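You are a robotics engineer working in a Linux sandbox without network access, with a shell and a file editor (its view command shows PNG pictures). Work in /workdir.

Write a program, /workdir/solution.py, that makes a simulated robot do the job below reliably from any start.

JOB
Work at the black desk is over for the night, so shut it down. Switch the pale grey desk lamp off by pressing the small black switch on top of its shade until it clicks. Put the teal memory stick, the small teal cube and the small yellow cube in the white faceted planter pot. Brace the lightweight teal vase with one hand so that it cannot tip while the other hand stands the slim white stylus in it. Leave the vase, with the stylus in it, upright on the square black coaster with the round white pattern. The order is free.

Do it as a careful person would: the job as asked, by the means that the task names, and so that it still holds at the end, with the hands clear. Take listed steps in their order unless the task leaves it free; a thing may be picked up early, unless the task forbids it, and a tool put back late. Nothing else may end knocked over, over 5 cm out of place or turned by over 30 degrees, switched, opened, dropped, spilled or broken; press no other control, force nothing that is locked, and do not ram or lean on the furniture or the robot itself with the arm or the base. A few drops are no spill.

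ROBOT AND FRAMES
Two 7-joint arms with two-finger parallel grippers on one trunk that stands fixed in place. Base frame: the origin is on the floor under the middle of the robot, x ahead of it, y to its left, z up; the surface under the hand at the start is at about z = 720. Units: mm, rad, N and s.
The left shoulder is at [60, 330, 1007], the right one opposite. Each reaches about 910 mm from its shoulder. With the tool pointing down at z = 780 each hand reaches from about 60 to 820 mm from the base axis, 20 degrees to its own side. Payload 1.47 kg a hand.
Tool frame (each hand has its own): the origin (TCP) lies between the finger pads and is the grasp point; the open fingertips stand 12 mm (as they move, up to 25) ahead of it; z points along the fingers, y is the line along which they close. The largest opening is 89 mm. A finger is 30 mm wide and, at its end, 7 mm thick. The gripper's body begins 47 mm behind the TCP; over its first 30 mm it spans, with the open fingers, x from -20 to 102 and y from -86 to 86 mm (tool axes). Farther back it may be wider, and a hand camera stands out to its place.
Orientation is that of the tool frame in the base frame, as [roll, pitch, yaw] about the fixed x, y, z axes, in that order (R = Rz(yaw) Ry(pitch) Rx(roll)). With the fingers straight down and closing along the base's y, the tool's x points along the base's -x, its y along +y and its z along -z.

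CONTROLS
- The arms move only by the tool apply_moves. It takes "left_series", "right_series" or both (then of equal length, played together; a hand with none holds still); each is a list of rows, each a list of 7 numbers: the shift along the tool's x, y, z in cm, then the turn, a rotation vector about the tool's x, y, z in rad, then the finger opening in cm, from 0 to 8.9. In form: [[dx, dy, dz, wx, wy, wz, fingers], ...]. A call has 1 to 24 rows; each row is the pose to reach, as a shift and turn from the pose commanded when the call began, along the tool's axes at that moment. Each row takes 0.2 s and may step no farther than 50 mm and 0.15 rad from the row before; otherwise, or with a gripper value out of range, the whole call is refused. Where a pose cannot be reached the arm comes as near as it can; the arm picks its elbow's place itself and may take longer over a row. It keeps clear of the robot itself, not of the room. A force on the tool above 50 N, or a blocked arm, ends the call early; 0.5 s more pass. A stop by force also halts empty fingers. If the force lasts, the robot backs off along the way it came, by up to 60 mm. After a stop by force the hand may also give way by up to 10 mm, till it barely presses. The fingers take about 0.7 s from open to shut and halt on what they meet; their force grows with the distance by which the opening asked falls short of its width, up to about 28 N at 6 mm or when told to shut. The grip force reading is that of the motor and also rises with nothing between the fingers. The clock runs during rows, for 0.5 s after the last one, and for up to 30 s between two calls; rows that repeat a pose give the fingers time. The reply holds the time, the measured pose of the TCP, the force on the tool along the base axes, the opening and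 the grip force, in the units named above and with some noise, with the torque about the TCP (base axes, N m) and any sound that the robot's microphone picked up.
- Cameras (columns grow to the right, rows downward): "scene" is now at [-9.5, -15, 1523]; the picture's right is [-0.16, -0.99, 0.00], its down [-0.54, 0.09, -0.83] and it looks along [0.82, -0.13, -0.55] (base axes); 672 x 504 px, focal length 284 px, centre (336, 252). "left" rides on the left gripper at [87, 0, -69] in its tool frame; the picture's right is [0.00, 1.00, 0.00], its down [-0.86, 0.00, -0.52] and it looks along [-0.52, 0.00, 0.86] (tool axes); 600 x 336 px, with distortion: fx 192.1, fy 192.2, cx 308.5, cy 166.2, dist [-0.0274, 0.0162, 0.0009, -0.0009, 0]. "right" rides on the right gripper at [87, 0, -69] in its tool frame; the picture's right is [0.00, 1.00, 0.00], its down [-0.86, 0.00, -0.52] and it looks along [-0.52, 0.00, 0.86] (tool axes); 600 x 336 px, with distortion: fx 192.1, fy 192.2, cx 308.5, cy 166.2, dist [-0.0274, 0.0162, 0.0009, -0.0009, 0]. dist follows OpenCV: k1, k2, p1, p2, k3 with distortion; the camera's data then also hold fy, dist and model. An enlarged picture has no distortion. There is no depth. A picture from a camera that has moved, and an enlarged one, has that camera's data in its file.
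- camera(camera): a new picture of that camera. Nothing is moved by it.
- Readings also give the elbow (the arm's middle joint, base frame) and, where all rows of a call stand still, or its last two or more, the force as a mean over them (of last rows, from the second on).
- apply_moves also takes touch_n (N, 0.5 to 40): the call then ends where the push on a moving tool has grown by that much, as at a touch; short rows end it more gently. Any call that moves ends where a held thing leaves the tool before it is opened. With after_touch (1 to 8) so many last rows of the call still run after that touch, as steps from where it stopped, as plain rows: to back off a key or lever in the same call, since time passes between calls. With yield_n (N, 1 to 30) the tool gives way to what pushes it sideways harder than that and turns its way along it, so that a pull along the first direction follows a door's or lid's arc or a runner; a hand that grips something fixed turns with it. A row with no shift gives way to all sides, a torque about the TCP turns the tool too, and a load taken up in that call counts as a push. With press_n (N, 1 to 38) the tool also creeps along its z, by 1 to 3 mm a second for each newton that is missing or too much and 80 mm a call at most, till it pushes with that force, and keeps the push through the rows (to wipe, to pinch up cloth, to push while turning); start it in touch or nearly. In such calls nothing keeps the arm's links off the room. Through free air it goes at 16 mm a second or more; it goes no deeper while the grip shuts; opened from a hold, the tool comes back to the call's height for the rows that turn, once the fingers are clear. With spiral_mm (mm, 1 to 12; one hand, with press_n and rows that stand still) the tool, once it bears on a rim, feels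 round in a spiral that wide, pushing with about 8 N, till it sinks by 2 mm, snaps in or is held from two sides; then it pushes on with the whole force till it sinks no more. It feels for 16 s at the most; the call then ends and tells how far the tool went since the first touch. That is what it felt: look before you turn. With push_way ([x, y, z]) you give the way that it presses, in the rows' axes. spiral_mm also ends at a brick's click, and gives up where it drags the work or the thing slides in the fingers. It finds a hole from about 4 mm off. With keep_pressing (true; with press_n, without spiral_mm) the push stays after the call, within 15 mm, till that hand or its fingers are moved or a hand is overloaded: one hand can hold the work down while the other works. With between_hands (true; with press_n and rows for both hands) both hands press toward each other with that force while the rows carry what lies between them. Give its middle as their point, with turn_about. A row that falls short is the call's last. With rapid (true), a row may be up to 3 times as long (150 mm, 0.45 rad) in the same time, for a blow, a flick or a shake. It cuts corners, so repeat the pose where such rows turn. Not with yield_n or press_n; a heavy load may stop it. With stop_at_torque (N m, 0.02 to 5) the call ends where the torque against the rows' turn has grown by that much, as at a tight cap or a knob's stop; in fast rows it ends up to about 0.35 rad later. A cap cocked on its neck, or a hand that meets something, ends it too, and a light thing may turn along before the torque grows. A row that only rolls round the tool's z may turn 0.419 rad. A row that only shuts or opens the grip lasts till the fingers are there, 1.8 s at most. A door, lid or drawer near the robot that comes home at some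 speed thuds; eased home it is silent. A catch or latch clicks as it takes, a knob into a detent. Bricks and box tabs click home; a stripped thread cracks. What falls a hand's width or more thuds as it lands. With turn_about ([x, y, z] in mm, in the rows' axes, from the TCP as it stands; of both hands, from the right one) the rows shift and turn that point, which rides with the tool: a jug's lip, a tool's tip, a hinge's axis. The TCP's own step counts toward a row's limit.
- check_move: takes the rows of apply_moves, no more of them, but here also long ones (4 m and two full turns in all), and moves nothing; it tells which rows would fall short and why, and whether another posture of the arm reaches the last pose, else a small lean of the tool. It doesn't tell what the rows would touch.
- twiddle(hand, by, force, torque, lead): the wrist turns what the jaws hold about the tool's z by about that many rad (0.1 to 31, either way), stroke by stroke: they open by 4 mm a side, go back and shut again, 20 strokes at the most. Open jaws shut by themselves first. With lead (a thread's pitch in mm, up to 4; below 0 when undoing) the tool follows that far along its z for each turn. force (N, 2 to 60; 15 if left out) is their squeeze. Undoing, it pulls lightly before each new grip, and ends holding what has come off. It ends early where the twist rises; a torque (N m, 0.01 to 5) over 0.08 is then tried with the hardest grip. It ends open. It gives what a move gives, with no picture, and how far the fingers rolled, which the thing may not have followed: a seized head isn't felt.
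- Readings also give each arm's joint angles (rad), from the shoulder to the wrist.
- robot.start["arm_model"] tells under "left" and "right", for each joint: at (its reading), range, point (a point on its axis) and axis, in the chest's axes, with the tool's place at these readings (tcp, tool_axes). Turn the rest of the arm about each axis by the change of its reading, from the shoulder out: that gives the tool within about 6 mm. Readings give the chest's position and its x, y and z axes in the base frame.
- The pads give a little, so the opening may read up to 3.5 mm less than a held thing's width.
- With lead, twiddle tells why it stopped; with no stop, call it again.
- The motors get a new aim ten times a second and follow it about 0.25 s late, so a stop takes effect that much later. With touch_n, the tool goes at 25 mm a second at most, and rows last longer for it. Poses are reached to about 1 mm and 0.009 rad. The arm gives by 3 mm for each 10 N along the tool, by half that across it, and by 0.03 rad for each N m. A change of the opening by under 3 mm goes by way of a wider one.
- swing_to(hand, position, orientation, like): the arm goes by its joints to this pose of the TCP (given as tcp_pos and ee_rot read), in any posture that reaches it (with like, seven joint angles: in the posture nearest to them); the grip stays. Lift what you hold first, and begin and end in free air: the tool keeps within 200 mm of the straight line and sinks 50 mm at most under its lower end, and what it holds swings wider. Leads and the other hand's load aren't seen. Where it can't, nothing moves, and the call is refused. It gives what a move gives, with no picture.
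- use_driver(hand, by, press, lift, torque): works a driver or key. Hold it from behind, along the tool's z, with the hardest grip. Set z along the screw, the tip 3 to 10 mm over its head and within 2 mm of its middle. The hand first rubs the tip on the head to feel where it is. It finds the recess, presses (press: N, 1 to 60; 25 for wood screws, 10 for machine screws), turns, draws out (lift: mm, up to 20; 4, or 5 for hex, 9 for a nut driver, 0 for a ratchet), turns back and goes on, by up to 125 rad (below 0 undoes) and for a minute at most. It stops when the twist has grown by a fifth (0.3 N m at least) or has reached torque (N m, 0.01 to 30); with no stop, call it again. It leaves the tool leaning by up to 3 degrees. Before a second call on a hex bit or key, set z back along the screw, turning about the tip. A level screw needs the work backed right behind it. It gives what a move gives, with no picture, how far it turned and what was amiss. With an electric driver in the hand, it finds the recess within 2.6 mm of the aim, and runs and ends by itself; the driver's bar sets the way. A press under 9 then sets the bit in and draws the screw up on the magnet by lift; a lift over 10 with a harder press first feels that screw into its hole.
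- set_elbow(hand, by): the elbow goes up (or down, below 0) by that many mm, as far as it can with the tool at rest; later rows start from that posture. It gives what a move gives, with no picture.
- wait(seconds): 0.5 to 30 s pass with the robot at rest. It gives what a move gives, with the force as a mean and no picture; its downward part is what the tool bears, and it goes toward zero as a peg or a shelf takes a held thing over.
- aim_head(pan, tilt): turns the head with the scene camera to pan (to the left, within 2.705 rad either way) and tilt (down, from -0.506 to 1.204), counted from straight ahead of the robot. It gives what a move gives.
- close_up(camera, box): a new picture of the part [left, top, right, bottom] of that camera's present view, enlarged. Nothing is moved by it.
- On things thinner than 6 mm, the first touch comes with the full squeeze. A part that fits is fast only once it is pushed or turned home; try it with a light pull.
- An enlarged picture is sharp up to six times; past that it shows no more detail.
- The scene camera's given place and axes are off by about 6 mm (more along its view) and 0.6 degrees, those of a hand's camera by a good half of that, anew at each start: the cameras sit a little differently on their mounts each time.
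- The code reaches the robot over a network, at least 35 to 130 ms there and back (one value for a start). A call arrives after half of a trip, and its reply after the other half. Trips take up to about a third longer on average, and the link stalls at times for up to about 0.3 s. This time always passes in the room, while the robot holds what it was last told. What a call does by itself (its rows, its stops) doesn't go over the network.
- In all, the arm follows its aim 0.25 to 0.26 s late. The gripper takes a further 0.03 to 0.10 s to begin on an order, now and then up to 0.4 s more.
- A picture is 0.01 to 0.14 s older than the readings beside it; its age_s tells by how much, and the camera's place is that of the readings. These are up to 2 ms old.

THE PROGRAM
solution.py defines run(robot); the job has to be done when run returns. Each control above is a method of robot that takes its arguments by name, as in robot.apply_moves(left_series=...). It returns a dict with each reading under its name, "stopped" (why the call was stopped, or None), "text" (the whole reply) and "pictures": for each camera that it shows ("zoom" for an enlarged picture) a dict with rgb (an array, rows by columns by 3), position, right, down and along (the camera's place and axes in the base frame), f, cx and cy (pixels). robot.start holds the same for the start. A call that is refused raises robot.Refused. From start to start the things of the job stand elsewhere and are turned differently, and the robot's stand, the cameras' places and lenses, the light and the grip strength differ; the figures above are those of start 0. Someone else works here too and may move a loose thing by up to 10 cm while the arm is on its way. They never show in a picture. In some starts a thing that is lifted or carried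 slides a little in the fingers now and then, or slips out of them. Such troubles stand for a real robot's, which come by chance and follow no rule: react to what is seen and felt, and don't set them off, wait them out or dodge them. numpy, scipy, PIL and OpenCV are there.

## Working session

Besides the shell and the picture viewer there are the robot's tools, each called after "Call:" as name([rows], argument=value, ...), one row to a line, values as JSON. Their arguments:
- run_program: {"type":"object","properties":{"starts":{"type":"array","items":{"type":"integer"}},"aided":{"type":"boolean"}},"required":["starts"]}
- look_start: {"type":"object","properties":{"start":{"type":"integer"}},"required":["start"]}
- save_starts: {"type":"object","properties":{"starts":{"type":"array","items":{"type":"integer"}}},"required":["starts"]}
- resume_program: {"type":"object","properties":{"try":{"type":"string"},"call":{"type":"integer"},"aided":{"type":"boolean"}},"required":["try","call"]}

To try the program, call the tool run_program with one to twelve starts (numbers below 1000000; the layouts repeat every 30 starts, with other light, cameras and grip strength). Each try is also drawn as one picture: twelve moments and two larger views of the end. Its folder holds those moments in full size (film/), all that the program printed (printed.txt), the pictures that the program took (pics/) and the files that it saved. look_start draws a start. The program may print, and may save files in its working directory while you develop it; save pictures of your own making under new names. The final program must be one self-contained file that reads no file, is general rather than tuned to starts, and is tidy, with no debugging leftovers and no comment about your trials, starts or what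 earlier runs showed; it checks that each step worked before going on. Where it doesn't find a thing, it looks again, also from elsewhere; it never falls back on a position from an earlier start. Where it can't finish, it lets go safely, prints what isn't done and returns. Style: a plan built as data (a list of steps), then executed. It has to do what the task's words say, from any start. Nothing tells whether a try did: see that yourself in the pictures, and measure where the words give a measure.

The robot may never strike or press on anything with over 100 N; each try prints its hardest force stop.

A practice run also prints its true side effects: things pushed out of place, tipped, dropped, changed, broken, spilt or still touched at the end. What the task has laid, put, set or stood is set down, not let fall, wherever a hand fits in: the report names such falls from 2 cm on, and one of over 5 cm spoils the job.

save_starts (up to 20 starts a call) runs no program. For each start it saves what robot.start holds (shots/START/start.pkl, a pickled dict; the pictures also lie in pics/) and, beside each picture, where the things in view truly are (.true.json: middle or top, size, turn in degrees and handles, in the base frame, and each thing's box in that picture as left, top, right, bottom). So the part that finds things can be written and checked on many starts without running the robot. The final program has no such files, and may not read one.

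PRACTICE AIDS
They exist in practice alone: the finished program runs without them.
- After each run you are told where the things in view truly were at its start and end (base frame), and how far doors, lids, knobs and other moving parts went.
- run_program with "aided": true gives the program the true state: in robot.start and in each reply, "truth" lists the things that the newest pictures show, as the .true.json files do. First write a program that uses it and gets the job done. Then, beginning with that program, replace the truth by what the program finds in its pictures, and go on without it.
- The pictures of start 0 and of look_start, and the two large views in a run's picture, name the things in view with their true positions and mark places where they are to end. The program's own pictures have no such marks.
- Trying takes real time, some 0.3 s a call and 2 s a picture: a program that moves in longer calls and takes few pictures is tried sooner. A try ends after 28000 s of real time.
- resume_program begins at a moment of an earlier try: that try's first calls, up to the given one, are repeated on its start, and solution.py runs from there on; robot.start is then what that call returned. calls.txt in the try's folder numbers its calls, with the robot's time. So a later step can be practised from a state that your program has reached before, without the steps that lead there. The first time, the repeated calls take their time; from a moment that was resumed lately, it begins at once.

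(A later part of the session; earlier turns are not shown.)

View /tmp/verify0.png

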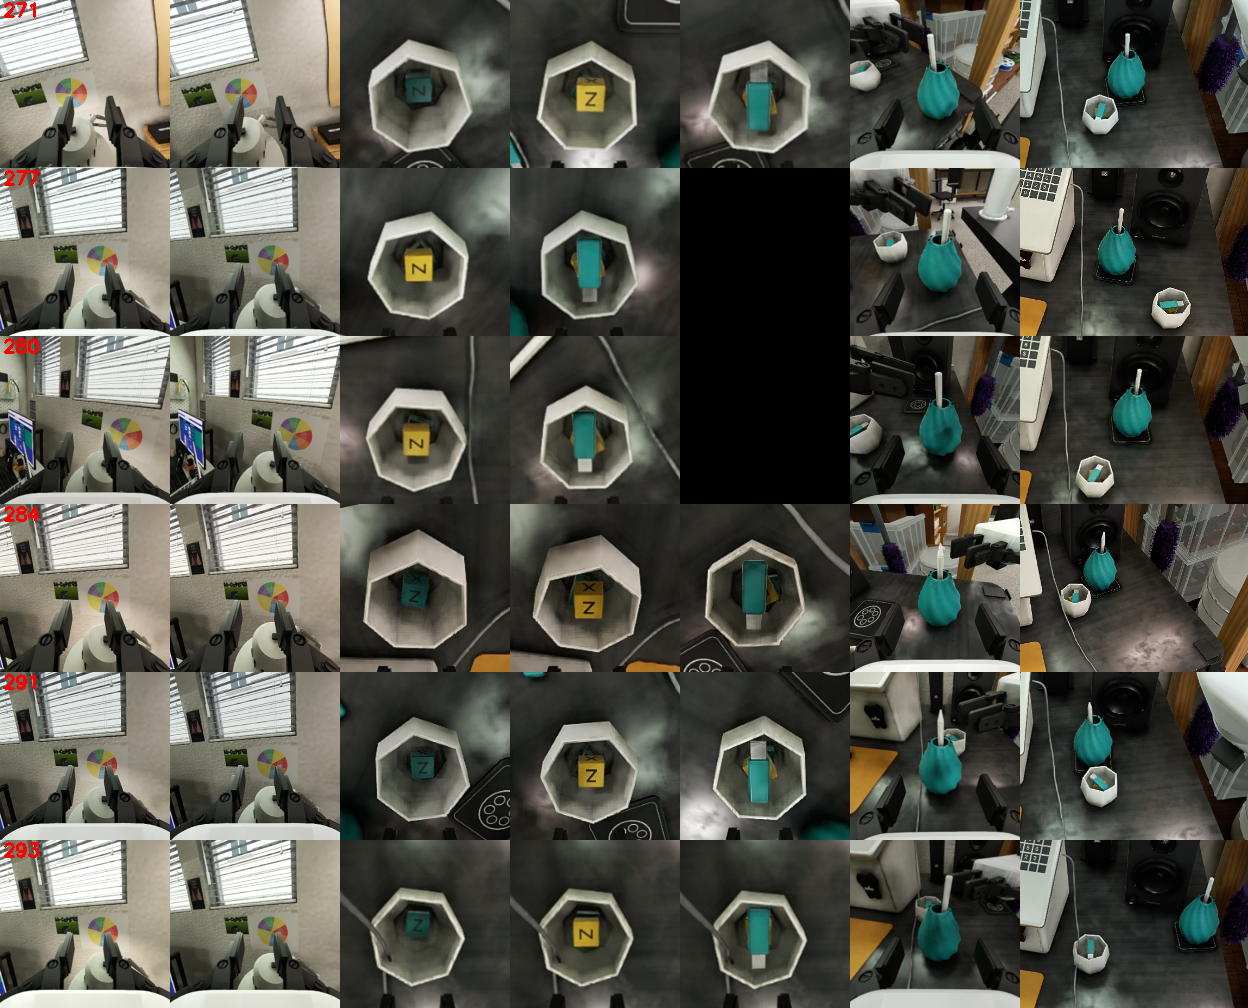

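View /tmp/verify1.png

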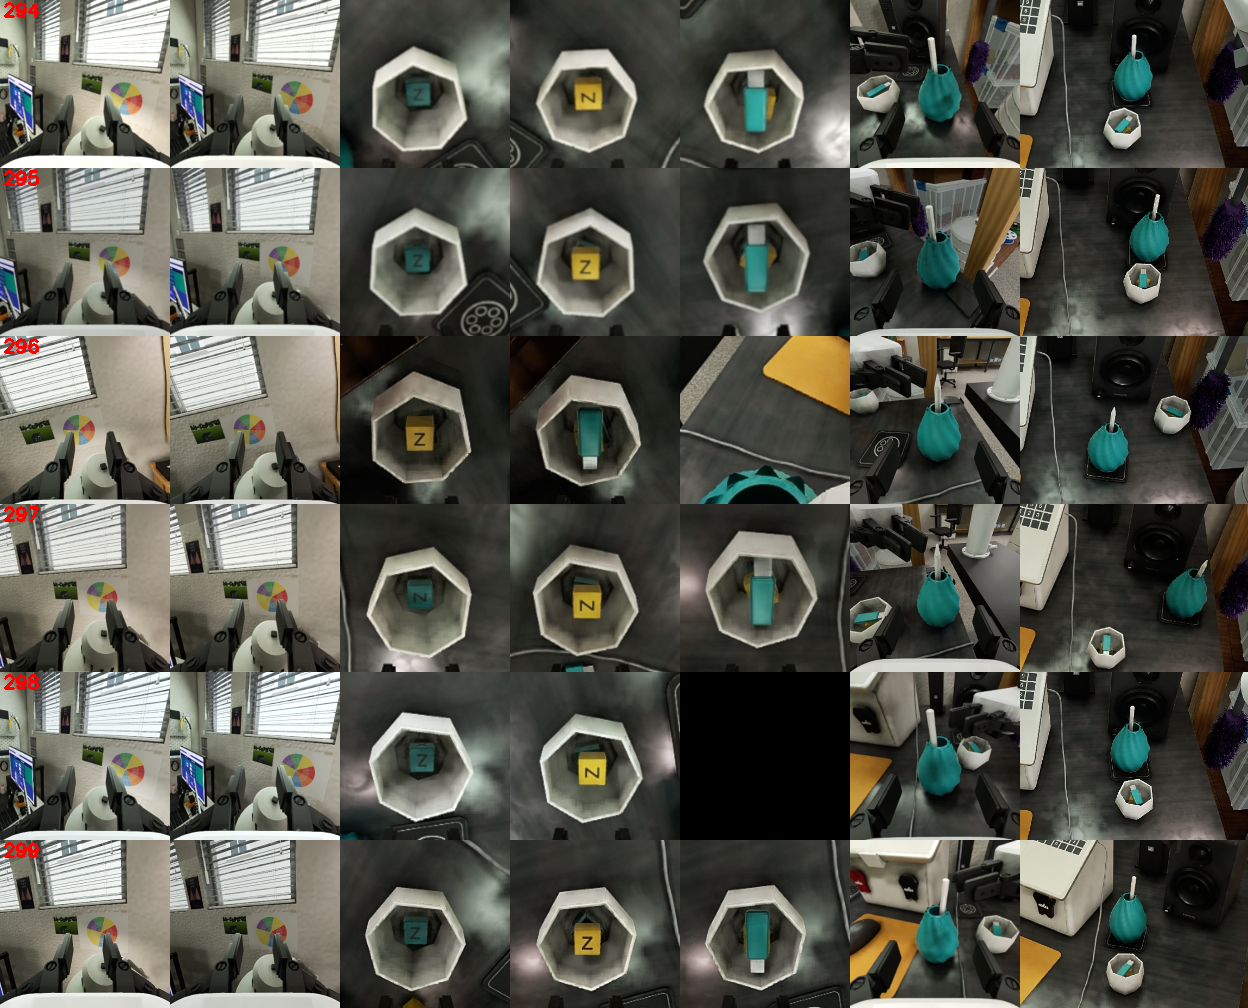

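```bash
cd /workdir && cat dev/verify.py && for s in 297 298 284; do echo == $s; cat runs/033_start$s/printed.txt; done
```

```text
"verify.py batch: for each try, the lamp before/after, the three looks into the planter, and the last overview."
import cv2,numpy as np,glob,sys,json,re
rows=[]
for r in sorted(glob.glob(f'/workdir/runs/{sys.argv[1]}_start*')):
    calls=[l.split() for l in open(r+'/calls.txt') if l[0].isdigit()]
    pics=[f for f in sorted(glob.glob(r+'/pics/*.png')) if '/000_' not in f]
    at=[k for k,c in enumerate(calls) if c[3] in('camera','close_up')]
    names=[c[3] for c in calls]; t=[float(c[1]) for c in calls]
    J=[json.load(open(f[:-3]+'json')) for f in pics]
    lamp=[f for f,j in zip(pics,J) if 'right' in f and j['position'][2]>1400][-2:]
    looks=[f for f,k,j in zip(pics,at,J) if 'right' in f and 880<j['position'][2]<960 and names[k-4:k]==['apply_moves']*4 and t[k-2]-t[k-3]<1.4 and t[k-3]-t[k-4]>1.5 and t[k-1]-t[k-2]<3.2]
    left=[f for f in pics if 'left' in f][-1]; last=[f for f in pics if 'zoom' in f][-1]
    H=168; tiles=[cv2.resize(cv2.imread(f)[:,130:470],(170,H)) for f in lamp]
    tiles+=[cv2.imread(f)[30:30+H,230:400] for f in looks[-3:]]+[np.zeros((H,170,3),np.uint8)]*max(0,3-len(looks))
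    tiles+=[cv2.resize(cv2.imread(left)[:,130:470],(170,H)),cv2.resize(cv2.imread(last)[20:330,200:620],(228,H))]
    row=np.hstack(tiles); cv2.putText(row,r.split('start')[1],(3,16),0,.6,(0,0,255),2); rows.append(row)
for k in range(0,len(rows),6): cv2.imwrite(f'/tmp/verify{k//6}.png',np.vstack(rows[k:k+6]))
== 297
Setback: the right hand did not arrive: stopped in row 3 (right hand): the held thing left the tool; the commanded pose is now the measured one.
Setback: the vase slides in the fingers.
The desk is shut down.
== 298
Setback: the fingers came down on something beside the yellow cube.
The desk is shut down.
== 284
Setback: the right fingers missed the yellow cube.
The desk is shut down.
```

```bash
cd /workdir && cat dev/allpics.py; for s in 297 298 284; do python3 dev/allpics.py $s 8 40; done; ls /tmp/all29[78]* /tmp/all284*; grep -n -i "left the tool\|stopped" runs/033_start297/calls.txt | head
```

```text
"allpics.py run first last: the program's pictures, small."
import cv2,numpy as np,glob,sys
r=sorted(glob.glob(f'/workdir/runs/*_start{sys.argv[1]}'))[-1]
calls=[l.split() for l in open(r+'/calls.txt') if l[0].isdigit()]; at=[c for c in calls if c[3] in('camera','close_up')]
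pics=[f for f in sorted(glob.glob(r+'/pics/*.png')) if '/000_' not in f]; ims=[]
for k,(f,c) in list(enumerate(zip(pics,at),1))[int(sys.argv[2])-1:int(sys.argv[3])]:
    im=cv2.resize(cv2.imread(f),(320,210)); cv2.putText(im,f'{k} call {c[0]} {c[1]}s',(3,14),0,.5,(0,255,255)); ims.append(im)
while len(ims)%4: ims.append(ims[0]*0)
cv2.imwrite(f'/tmp/all{sys.argv[1]}.png',np.vstack([np.hstack(ims[k:k+4]) for k in range(0,len(ims),4)])); print(len(pics))
36
34
33
/tmp/all284.png
/tmp/all297.png
/tmp/all298.png
```

Call:
run_program(starts=[285,286,287,289,290,292])

```text
start 285: the program ran to its end; ended at 259 s after 136 calls; force stops 0; side effects: none; picture: runs/034_start285/film.png
truly, at the start (base frame, mm): memory stick middle [366.0, 49.0, 724.0], turned 150.0 degrees; printed planter middle [528.0, -75.0, 752.0], turned -17.0 degrees; test cube middle [323.0, 2.0, 731.0], turned -29.0 degrees; test cube middle [292.0, -48.0, 731.0], turned -7.0 degrees; printed vase middle [471.0, -288.0, 780.0], turned 21.0 degrees; stylus middle [348.0, -192.0, 724.0], turned -122.0 degrees; coaster middle [611.0, -243.0, 722.0], turned 86.0 degrees; nozzle box middle [398.0, -525.0, 1074.0], turned -86.0 degrees; masking tape roll middle [525.0, -565.0, 1080.0], turned -90.0 degrees; laptop middle [653.0, 206.0, 949.0], turned -102.0 degrees
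truly, at the end (base frame, mm): memory stick middle [529.0, -74.0, 772.0], turned -180.0 degrees; printed planter middle [528.0, -74.0, 752.0], turned -18.0 degrees; test cube middle [529.0, -74.0, 757.0], turned -49.0 degrees; printed vase middle [610.0, -244.0, 784.0], turned 62.0 degrees; stylus middle [611.0, -250.0, 811.0], turned -84.0 degrees; coaster middle [611.0, -243.0, 722.0], turned 86.0 degrees; nozzle box middle [398.0, -525.0, 1074.0], turned -86.0 degrees; masking tape roll middle [525.0, -565.0, 1080.0], turned -90.0 degrees; mouse middle [462.0, 261.0, 745.0], turned -104.0 degrees; laptop middle [653.0, 206.0, 949.0], turned -102.0 degrees; magnet clip middle [612.0, 312.0, 818.0], turned -102.0 degrees; mouse pad middle [450.0, 213.0, 721.0], turned -101.0 degrees; desk up button middle [276.0, -214.0, 688.0], slid to -0.0 (shut 0.0, open 2.0); snack wrapper middle [410.0, 520.0, 723.0]; magnet clip middle [574.0, 133.0, 818.0], turned -102.0 degrees; desk down button middle [276.0, -192.0, 688.0], slid to -0.0 (shut 0.0, open 2.0)
truly, parts that move: desk lamp head turns from -25 (shut) to 30 (open) degrees: 28 at the start, 28 to 28.3 on the way, 28.3 at the end; filament printer print head slides from 0 (shut) to 200 (open) mm: 0.2 at the start, 0.2 to 0.2 on the way, 0.2 at the end; desk lamp arm turns from -40 (shut) to 10 (open) degrees: -25 at the start, -25 to -24.5 on the way, -24.5 at the end; desk lamp switch slides from 0 (shut) to 2 (open) mm: -0 at the start, -0 to 1.4 on the way, -0 at the end; powered speaker volume dial turns from 0 (shut) to 210 (open) degrees: 0 at the start, 0 to 0 on the way, 0 at the end; desk down button slides from 0 (shut) to 2 (open) mm: -0 at the start, -0 to -0 on the way, -0 at the end; desk up button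 slides from 0 (shut) to 2 (open) mm: -0 at the start, -0 to -0 on the way, -0 at the end; game console power button slides from 0 (shut) to 2 (open) mm: -0 at the start, -0 to -0 on the way, -0 at the end
The desk is shut down.

start 286: the program ran to its end; ended at 294 s after 148 calls; force stops 0; side effects: none; picture: runs/034_start286/film.png
truly, at the start (base frame, mm): memory stick middle [393.0, -138.0, 724.0], turned 78.0 degrees; printed planter middle [561.0, -48.0, 752.0], turned -129.0 degrees; test cube middle [461.0, -108.0, 731.0], turned 113.0 degrees; test cube middle [463.0, 55.0, 731.0], turned 120.0 degrees; printed vase middle [621.0, -274.0, 780.0], turned 68.0 degrees; stylus middle [416.0, -295.0, 724.0], turned 155.0 degrees; coaster middle [640.0, -160.0, 722.0], turned -90.0 degrees; nozzle box middle [398.0, -525.0, 1074.0], turned -86.0 degrees; masking tape roll middle [525.0, -565.0, 1080.0], turned -90.0 degrees; laptop middle [653.0, 206.0, 949.0], turned -102.0 degrees
truly, at the end (base frame, mm): memory stick middle [557.0, -45.0, 772.0], turned -50.0 degrees; printed planter middle [561.0, -48.0, 752.0], turned -129.0 degrees; test cube middle [559.0, -37.0, 757.0], turned 179.0 degrees; printed vase middle [639.0, -162.0, 784.0], turned 8.0 degrees; stylus middle [643.0, -166.0, 811.0], turned 136.0 degrees; coaster middle [640.0, -160.0, 722.0], turned -90.0 degrees; nozzle box middle [398.0, -525.0, 1074.0], turned -86.0 degrees; masking tape roll middle [525.0, -565.0, 1080.0], turned -90.0 degrees; mouse middle [462.0, 261.0, 745.0], turned -104.0 degrees; laptop middle [653.0, 206.0, 949.0], turned -102.0 degrees; magnet clip middle [612.0, 312.0, 818.0], turned -102.0 degrees; mouse pad middle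 [450.0, 213.0, 721.0], turned -101.0 degrees; desk up button middle [276.0, -214.0, 688.0], slid to -0.0 (shut 0.0, open 2.0); snack wrapper middle [410.0, 520.0, 723.0]; magnet clip middle [574.0, 133.0, 818.0], turned -102.0 degrees; desk down button middle [276.0, -192.0, 688.0], slid to -0.0 (shut 0.0, open 2.0)
truly, parts that move: desk lamp head turns from -25 (shut) to 30 (open) degrees: 28 at the start, 28 to 28 on the way, 28 at the end; desk lamp switch slides from 0 (shut) to 2 (open) mm: -0 at the start, -0 to 1.5 on the way, -0 at the end; filament printer print head slides from 0 (shut) to 200 (open) mm: 0.2 at the start, 0.2 to 0.2 on the way, 0.2 at the end; desk lamp arm turns from -40 (shut) to 10 (open) degrees: -25 at the start, -25.2 to -25 on the way, -25.2 at the end; desk down button slides from 0 (shut) to 2 (open) mm: -0 at the start, -0 to -0 on the way, -0 at the end; desk up button slides from 0 (shut) to 2 (open) mm: -0 at the start, -0 to -0 on the way, -0 at the end; powered speaker volume dial turns from 0 (shut) to 210 (open) degrees: 0 at the start, 0 to 0 on the way, 0 at the end; game console power button slides from 0 (shut) to 2 (open) mm: -0 at the start, -0 to -0 on the way, -0 at the end
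The desk is shut down.

start 287: the program ran to its end; ended at 316 s after 155 calls; force stops 0; side effects: none; picture: runs/034_start287/film.png
truly, at the start (base frame, mm): memory stick middle [439.0, -76.0, 724.0], turned -170.0 degrees; printed planter middle [437.0, -9.0, 752.0], turned -102.0 degrees; test cube middle [342.0, 91.0, 731.0], turned -26.0 degrees; test cube middle [622.0, -17.0, 731.0], turned -99.0 degrees; printed vase middle [482.0, -176.0, 780.0], turned -109.0 degrees; stylus middle [339.0, -89.0, 724.0], turned 109.0 degrees; coaster middle [698.0, 8.0, 722.0], turned -90.0 degrees; nozzle box middle [398.0, -475.0, 1074.0], turned -86.0 degrees; masking tape roll middle [525.0, -515.0, 1080.0], turned -90.0 degrees; laptop middle [653.0, 256.0, 949.0], turned -102.0 degrees
truly, at the end (base frame, mm): memory stick middle [436.0, -8.0, 772.0], turned 170.0 degrees; printed planter middle [437.0, -9.0, 752.0], turned -102.0 degrees; test cube middle [437.0, -10.0, 757.0], turned -111.0 degrees; printed vase middle [699.0, 8.0, 784.0], turned -51.0 degrees; stylus middle [703.0, 11.0, 811.0], turned 36.0 degrees; coaster middle [698.0, 8.0, 722.0], turned -90.0 degrees; nozzle box middle [398.0, -475.0, 1074.0], turned -86.0 degrees; masking tape roll middle [525.0, -515.0, 1080.0], turned -90.0 degrees; mouse middle [462.0, 311.0, 745.0], turned -104.0 degrees; laptop middle [653.0, 256.0, 949.0], turned -102.0 degrees; mouse pad middle [450.0, 263.0, 721.0], turned -101.0 degrees; magnet clip middle [612.0, 362.0, 818.0], turned -102.0 degrees; magnet clip middle [574.0, 183.0, 818.0], turned -102.0 degrees; snack wrapper middle [410.0, 570.0, 723.0]; laptop stand middle [673.0, 252.0, 869.0], turned -102.0 degrees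; laptop lid middle [758.0, 234.0, 1131.0], turned to 113.0 degrees (shut 0.0, open 130.0)
truly, parts that move: desk lamp head turns from -25 (shut) to 30 (open) degrees: 28 at the start, 28 to 28 on the way, 28 at the end; filament printer print head slides from 0 (shut) to 200 (open) mm: 0.2 at the start, 0.2 to 0.2 on the way, 0.2 at the end; desk lamp arm turns from -40 (shut) to 10 (open) degrees: -25 at the start, -25 to -24.8 on the way, -24.8 at the end; desk lamp switch slides from 0 (shut) to 2 (open) mm: -0 at the start, -0 to 1.2 on the way, -0 at the end; powered speaker volume dial turns from 0 (shut) to 210 (open) degrees: 0 at the start, 0 to 0 on the way, 0 at the end; desk down button slides from 0 (shut) to 2 (open) mm: -0 at the start, -0 to -0 on the way, -0 at the end; desk up button slides from 0 (shut) to 2 (open) mm: -0 at the start, -0 to -0 on the way, -0 at the end; game console power button slides from 0 (shut) to 2 (open) mm: -0 at the start, -0 to -0 on the way, -0 at the end
Setback: the memory stick is not to be seen where it was.
The desk is shut down.

start 289: the program ran to its end; ended at 280 s after 139 calls; force stops 0; side effects: none; picture: runs/034_start289/film.png
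truly, at the start (base frame, mm): memory stick middle [390.0, 66.0, 724.0], turned 43.0 degrees; printed planter middle [465.0, -21.0, 752.0], turned 79.0 degrees; test cube middle [335.0, 86.0, 731.0], turned -75.0 degrees; test cube middle [542.0, -24.0, 731.0], turned 104.0 degrees; printed vase middle [516.0, -174.0, 780.0], turned -16.0 degrees; stylus middle [374.0, -63.0, 724.0], turned -75.0 degrees; coaster middle [643.0, -65.0, 722.0], turned -93.0 degrees; nozzle box middle [398.0, -475.0, 1074.0], turned -86.0 degrees; masking tape roll middle [525.0, -515.0, 1080.0], turned -90.0 degrees; laptop middle [653.0, 256.0, 949.0], turned -102.0 degrees
truly, at the end (base frame, mm): memory stick middle [466.0, -22.0, 772.0], turned 144.0 degrees; printed planter middle [465.0, -21.0, 752.0], turned 79.0 degrees; test cube middle [464.0, -21.0, 757.0], turned 79.0 degrees; printed vase middle [643.0, -68.0, 784.0], turned 2.0 degrees; stylus middle [647.0, -65.0, 811.0], turned -152.0 degrees; coaster middle [643.0, -65.0, 722.0], turned -93.0 degrees; nozzle box middle [398.0, -475.0, 1074.0], turned -86.0 degrees; masking tape roll middle [525.0, -515.0, 1080.0], turned -90.0 degrees; mouse middle [462.0, 311.0, 745.0], turned -104.0 degrees; laptop middle [653.0, 256.0, 949.0], turned -102.0 degrees; mouse pad middle [450.0, 263.0, 721.0], turned -101.0 degrees; magnet clip middle [612.0, 362.0, 818.0], turned -102.0 degrees; magnet clip middle [574.0, 183.0, 818.0], turned -102.0 degrees; snack wrapper middle [410.0, 570.0, 723.0]; laptop stand middle [673.0, 252.0, 869.0], turned -102.0 degrees; laptop lid middle [758.0, 234.0, 1131.0], turned to 113.0 degrees (shut 0.0, open 130.0)
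truly, parts that move: desk lamp head turns from -25 (shut) to 30 (open) degrees: 28 at the start, 27.9 to 28 on the way, 28 at the end; filament printer print head slides from 0 (shut) to 200 (open) mm: 0.2 at the start, 0.2 to 0.2 on the way, 0.2 at the end; desk lamp arm turns from -40 (shut) to 10 (open) degrees: -25 at the start, -25.1 to -25 on the way, -25 at the end; desk lamp switch slides from 0 (shut) to 2 (open) mm: -0 at the start, -0 to 1.4 on the way, -0 at the end; desk down button slides from 0 (shut) to 2 (open) mm: -0 at the start, -0 to -0 on the way, -0 at the end; desk up button slides from 0 (shut) to 2 (open) mm: -0 at the start, -0 to -0 on the way, -0 at the end; powered speaker volume dial turns from 0 (shut) to 210 (open) degrees: 0 at the start, 0 to 0 on the way, 0 at the end; laptop lid turns from 0 (shut) to 130 (open) degrees: 113 at the start, 113 to 113 on the way, 113 at the end
The desk is shut down.

start 290: the program ran to its end; ended at 272 s after 138 calls; force stops 0; side effects: none; picture: runs/034_start290/film.png
truly, at the start (base frame, mm): memory stick middle [247.0, -15.0, 724.0], turned 161.0 degrees; printed planter middle [405.0, -69.0, 752.0], turned -91.0 degrees; test cube middle [374.0, 11.0, 731.0], turned -13.0 degrees; test cube middle [385.0, -213.0, 731.0], turned -42.0 degrees; printed vase middle [477.0, -309.0, 780.0], turned -85.0 degrees; stylus middle [315.0, -156.0, 724.0], turned 176.0 degrees; coaster middle [536.0, -115.0, 722.0], turned -5.0 degrees; nozzle box middle [348.0, -525.0, 1074.0], turned -86.0 degrees; masking tape roll middle [475.0, -565.0, 1080.0], turned -90.0 degrees; laptop middle [603.0, 206.0, 949.0], turned -102.0 degrees; laptop lid middle [708.0, 184.0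, 1131.0], turned to 113.0 degrees (shut 0.0, open 130.0); filament printer print head middle [709.0, -545.0, 1331.0], slid to 0.2 (shut 0.0, open 200.0)
truly, at the end (base frame, mm): memory stick middle [406.0, -70.0, 772.0], turned 149.0 degrees; printed planter middle [405.0, -69.0, 752.0], turned -91.0 degrees; test cube middle [407.0, -70.0, 735.0], turned 39.0 degrees; test cube middle [407.0, -70.0, 757.0], turned -71.0 degrees; printed vase middle [540.0, -114.0, 784.0], turned -23.0 degrees; stylus middle [538.0, -120.0, 811.0], turned -103.0 degrees; coaster middle [536.0, -115.0, 722.0], turned -5.0 degrees; nozzle box middle [348.0, -525.0, 1074.0], turned -86.0 degrees; masking tape roll middle [475.0, -565.0, 1080.0], turned -90.0 degrees; laptop middle [603.0, 206.0, 949.0], turned -102.0 degrees; magnet clip middle [562.0, 312.0, 818.0], turned -102.0 degrees; mouse middle [412.0, 261.0, 745.0], turned -104.0 degrees; mouse pad middle [400.0, 213.0, 721.0], turned -101.0 degrees; magnet clip middle [524.0, 133.0, 818.0], turned -102.0 degrees; snack wrapper middle [360.0, 520.0, 723.0]; desk up button middle [226.0, -214.0, 688.0], slid to -0.0 (shut 0.0, open 2.0)
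truly, parts that move: laptop lid turns from 0 (shut) to 130 (open) degrees: 113 at the start, 113 to 113 on the way, 113 at the end; filament printer print head slides from 0 (shut) to 200 (open) mm: 0.2 at the start, 0.2 to 0.2 on the way, 0.2 at the end; desk lamp head turns from -25 (shut) to 30 (open) degrees: 28 at the start, 28 to 28 on the way, 28 at the end; desk lamp arm turns from -40 (shut) to 10 (open) degrees: -25 at the start, -25 to -25 on the way, -25 at the end; desk lamp switch slides from 0 (shut) to 2 (open) mm: -0 at the start, -0 to 1.2 on the way, -0 at the end; desk down button slides from 0 (shut) to 2 (open) mm: -0 at the start, -0 to -0 on the way, -0 at the end; desk up button slides from 0 (shut) to 2 (open) mm: -0 at the start, -0 to -0 on the way, -0 at the end; powered speaker volume dial turns from 0 (shut) to 210 (open) degrees: 0 at the start, 0 to 0 on the way, 0 at the end
The desk is shut down.

start 292: the program ran to its end; ended at 276 s after 139 calls; force stops 0; side effects: none; picture: runs/034_start292/film.png
truly, at the start (base frame, mm): memory stick middle [382.0, -222.0, 724.0], turned -2.0 degrees; printed planter middle [585.0, -146.0, 752.0], turned -154.0 degrees; test cube middle [269.0, -219.0, 731.0], turned 26.0 degrees; test cube middle [519.0, -275.0, 731.0], turned 126.0 degrees; printed vase middle [406.0, -316.0, 780.0], turned -59.0 degrees; stylus middle [330.0, -134.0, 724.0], turned 159.0 degrees; coaster middle [590.0, -260.0, 722.0], turned -90.0 degrees; nozzle box middle [348.0, -625.0, 1074.0], turned -86.0 degrees; masking tape roll middle [475.0, -665.0, 1080.0], turned -90.0 degrees; desk lamp head middle [748.0, -269.0, 1303.0], turned to 28.0 degrees (shut -25.0, open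 30.0)
truly, at the end (base frame, mm): memory stick middle [593.0, -142.0, 750.0], turned 21.0 degrees; printed planter middle [584.0, -146.0, 752.0], turned -153.0 degrees; test cube middle [594.0, -155.0, 735.0], turned -159.0 degrees; test cube middle [583.0, -132.0, 735.0], turned 14.0 degrees; printed vase middle [591.0, -260.0, 784.0], turned 163.0 degrees; stylus middle [591.0, -266.0, 811.0], turned 79.0 degrees; coaster middle [590.0, -260.0, 722.0], turned -90.0 degrees; nozzle box middle [348.0, -625.0, 1074.0], turned -86.0 degrees; snack wrapper middle [360.0, 420.0, 723.0]; magnet clip middle [562.0, 212.0, 818.0], turned -102.0 degrees; mouse middle [412.0, 161.0, 745.0], turned -104.0 degrees; laptop middle [603.0, 106.0, 949.0], turned -102.0 degrees; masking tape roll middle [475.0, -665.0, 1080.0], turned -90.0 degrees; mouse pad middle [400.0, 113.0, 721.0], turned -101.0 degrees; magnet clip middle [524.0, 33.0, 818.0], turned -102.0 degrees; desk lamp head middle [748.0, -269.0, 1303.0], turned to 28.3 degrees (shut -25.0, open 30.0)
truly, parts that move: desk lamp head turns from -25 (shut) to 30 (open) degrees: 28 at the start, 28 to 28.3 on the way, 28.3 at the end; desk lamp switch slides from 0 (shut) to 2 (open) mm: -0 at the start, -0 to 1.2 on the way, -0 at the end; desk lamp arm turns from -40 (shut) to 10 (open) degrees: -25 at the start, -25.1 to -25 on the way, -25.1 at the end; filament printer print head slides from 0 (shut) to 200 (open) mm: 0.2 at the start, 0.2 to 0.2 on the way, 0.2 at the end; desk down button slides from 0 (shut) to 2 (open) mm: -0 at the start, -0 to -0 on the way, -0 at the end; desk up button slides from 0 (shut) to 2 (open) mm: -0 at the start, -0 to -0 on the way, -0 at the end; powered speaker volume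 dial turns from 0 (shut) to 210 (open) degrees: 0 at the start, 0 to 0 on the way, 0 at the end; game console power button slides from 0 (shut) to 2 (open) mm: -0 at the start, -0 to -0 on the way, -0 at the end
The desk is shut down.
```

```bash
cd /workdir && python3 dev/verify.py 034 && cp /tmp/verify0.png /tmp/verify034.png
```

```text
(no output)
```

View /tmp/verify034.png

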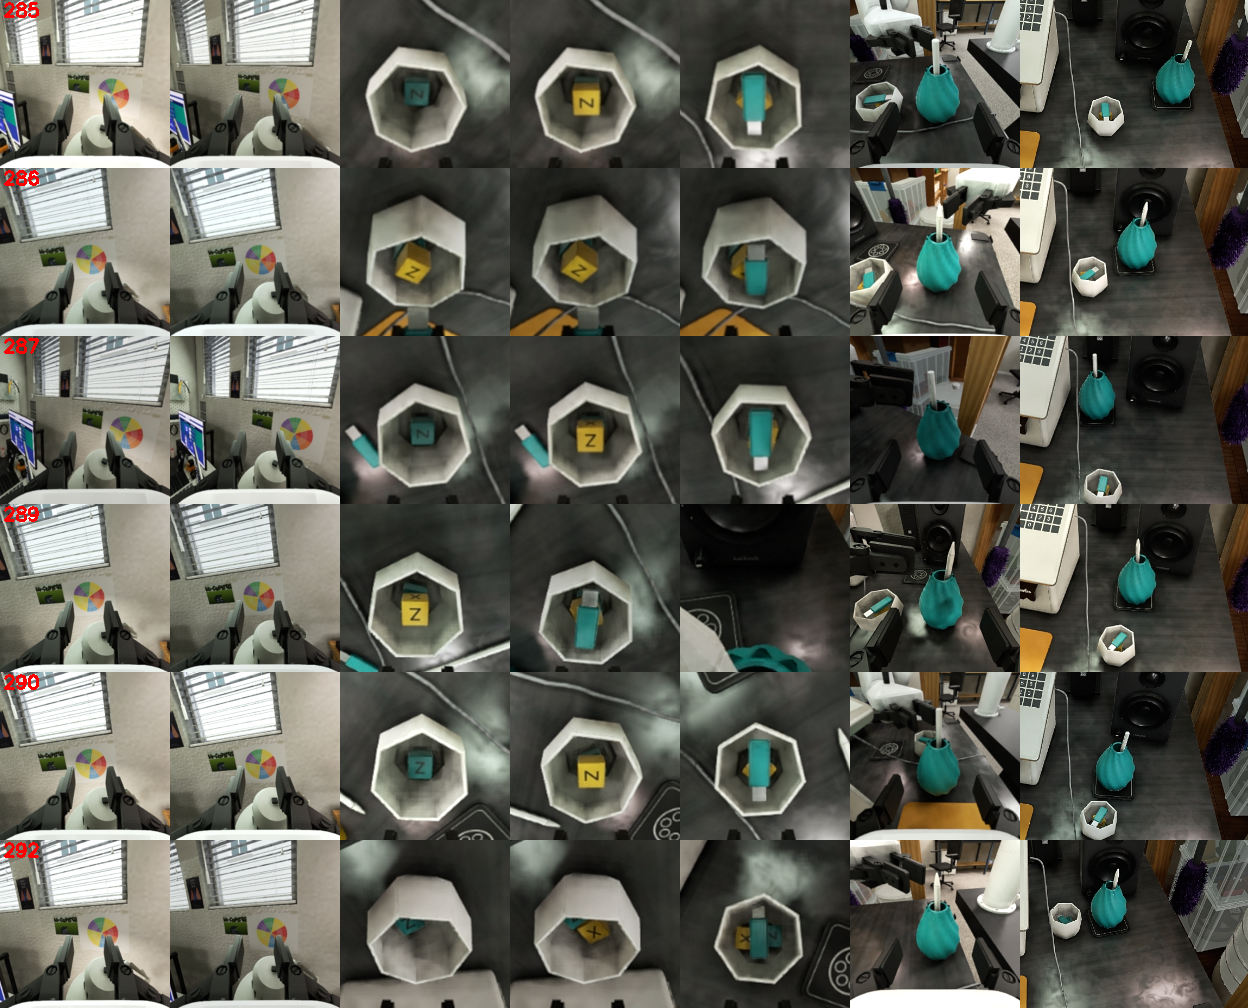

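View /tmp/all297.png

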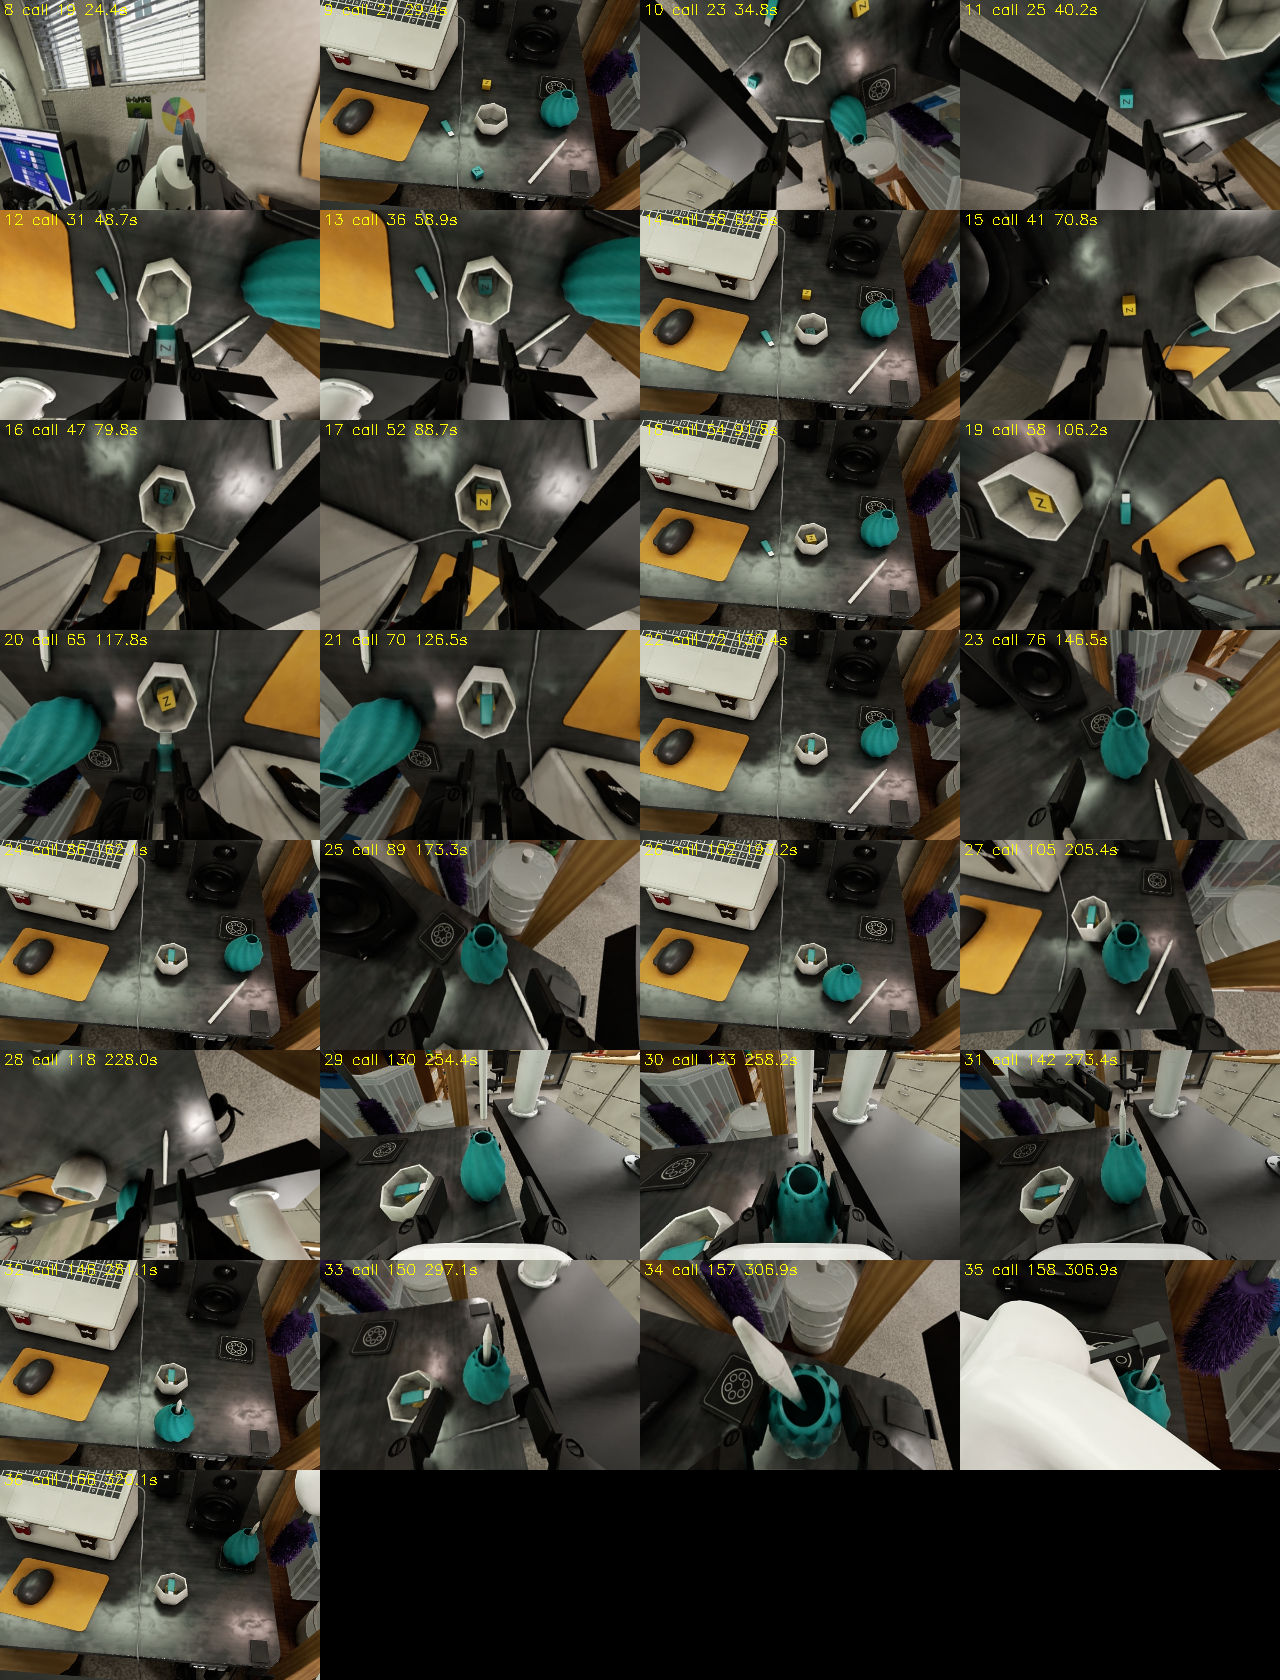

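```bash
cd /workdir && md5sum solution.py && sed -n 76,104p runs/033_start297/calls.txt | cut -c1-220
```

```text
ab011f74266bb17a766af508afcdb550  solution.py
76 146.5 s camera
77 148.7 s apply_moves
78 150.0 s apply_moves
79 151.5 s apply_moves
80 152.6 s apply_moves
81 154.6 s apply_moves
82 155.9 s apply_moves
83 157.7 s apply_moves
84 158.9 s apply_moves
85 162.0 s apply_moves
86 162.1 s close_up
87 172.1 s apply_moves
88 173.3 s apply_moves
89 173.3 s camera
90 175.4 s apply_moves
91 176.7 s apply_moves
92 178.2 s apply_moves
93 179.3 s apply_moves
94 180.5 s apply_moves
95 181.8 s apply_moves
96 182.6 s apply_moves
97 183.6 s apply_moves
98 184.5 s apply_moves
99 187.1 s apply_moves
100 188.2 s apply_moves
101 193.2 s apply_moves
102 193.2 s close_up
103 204.2 s apply_moves
104 205.4 s apply_moves
```

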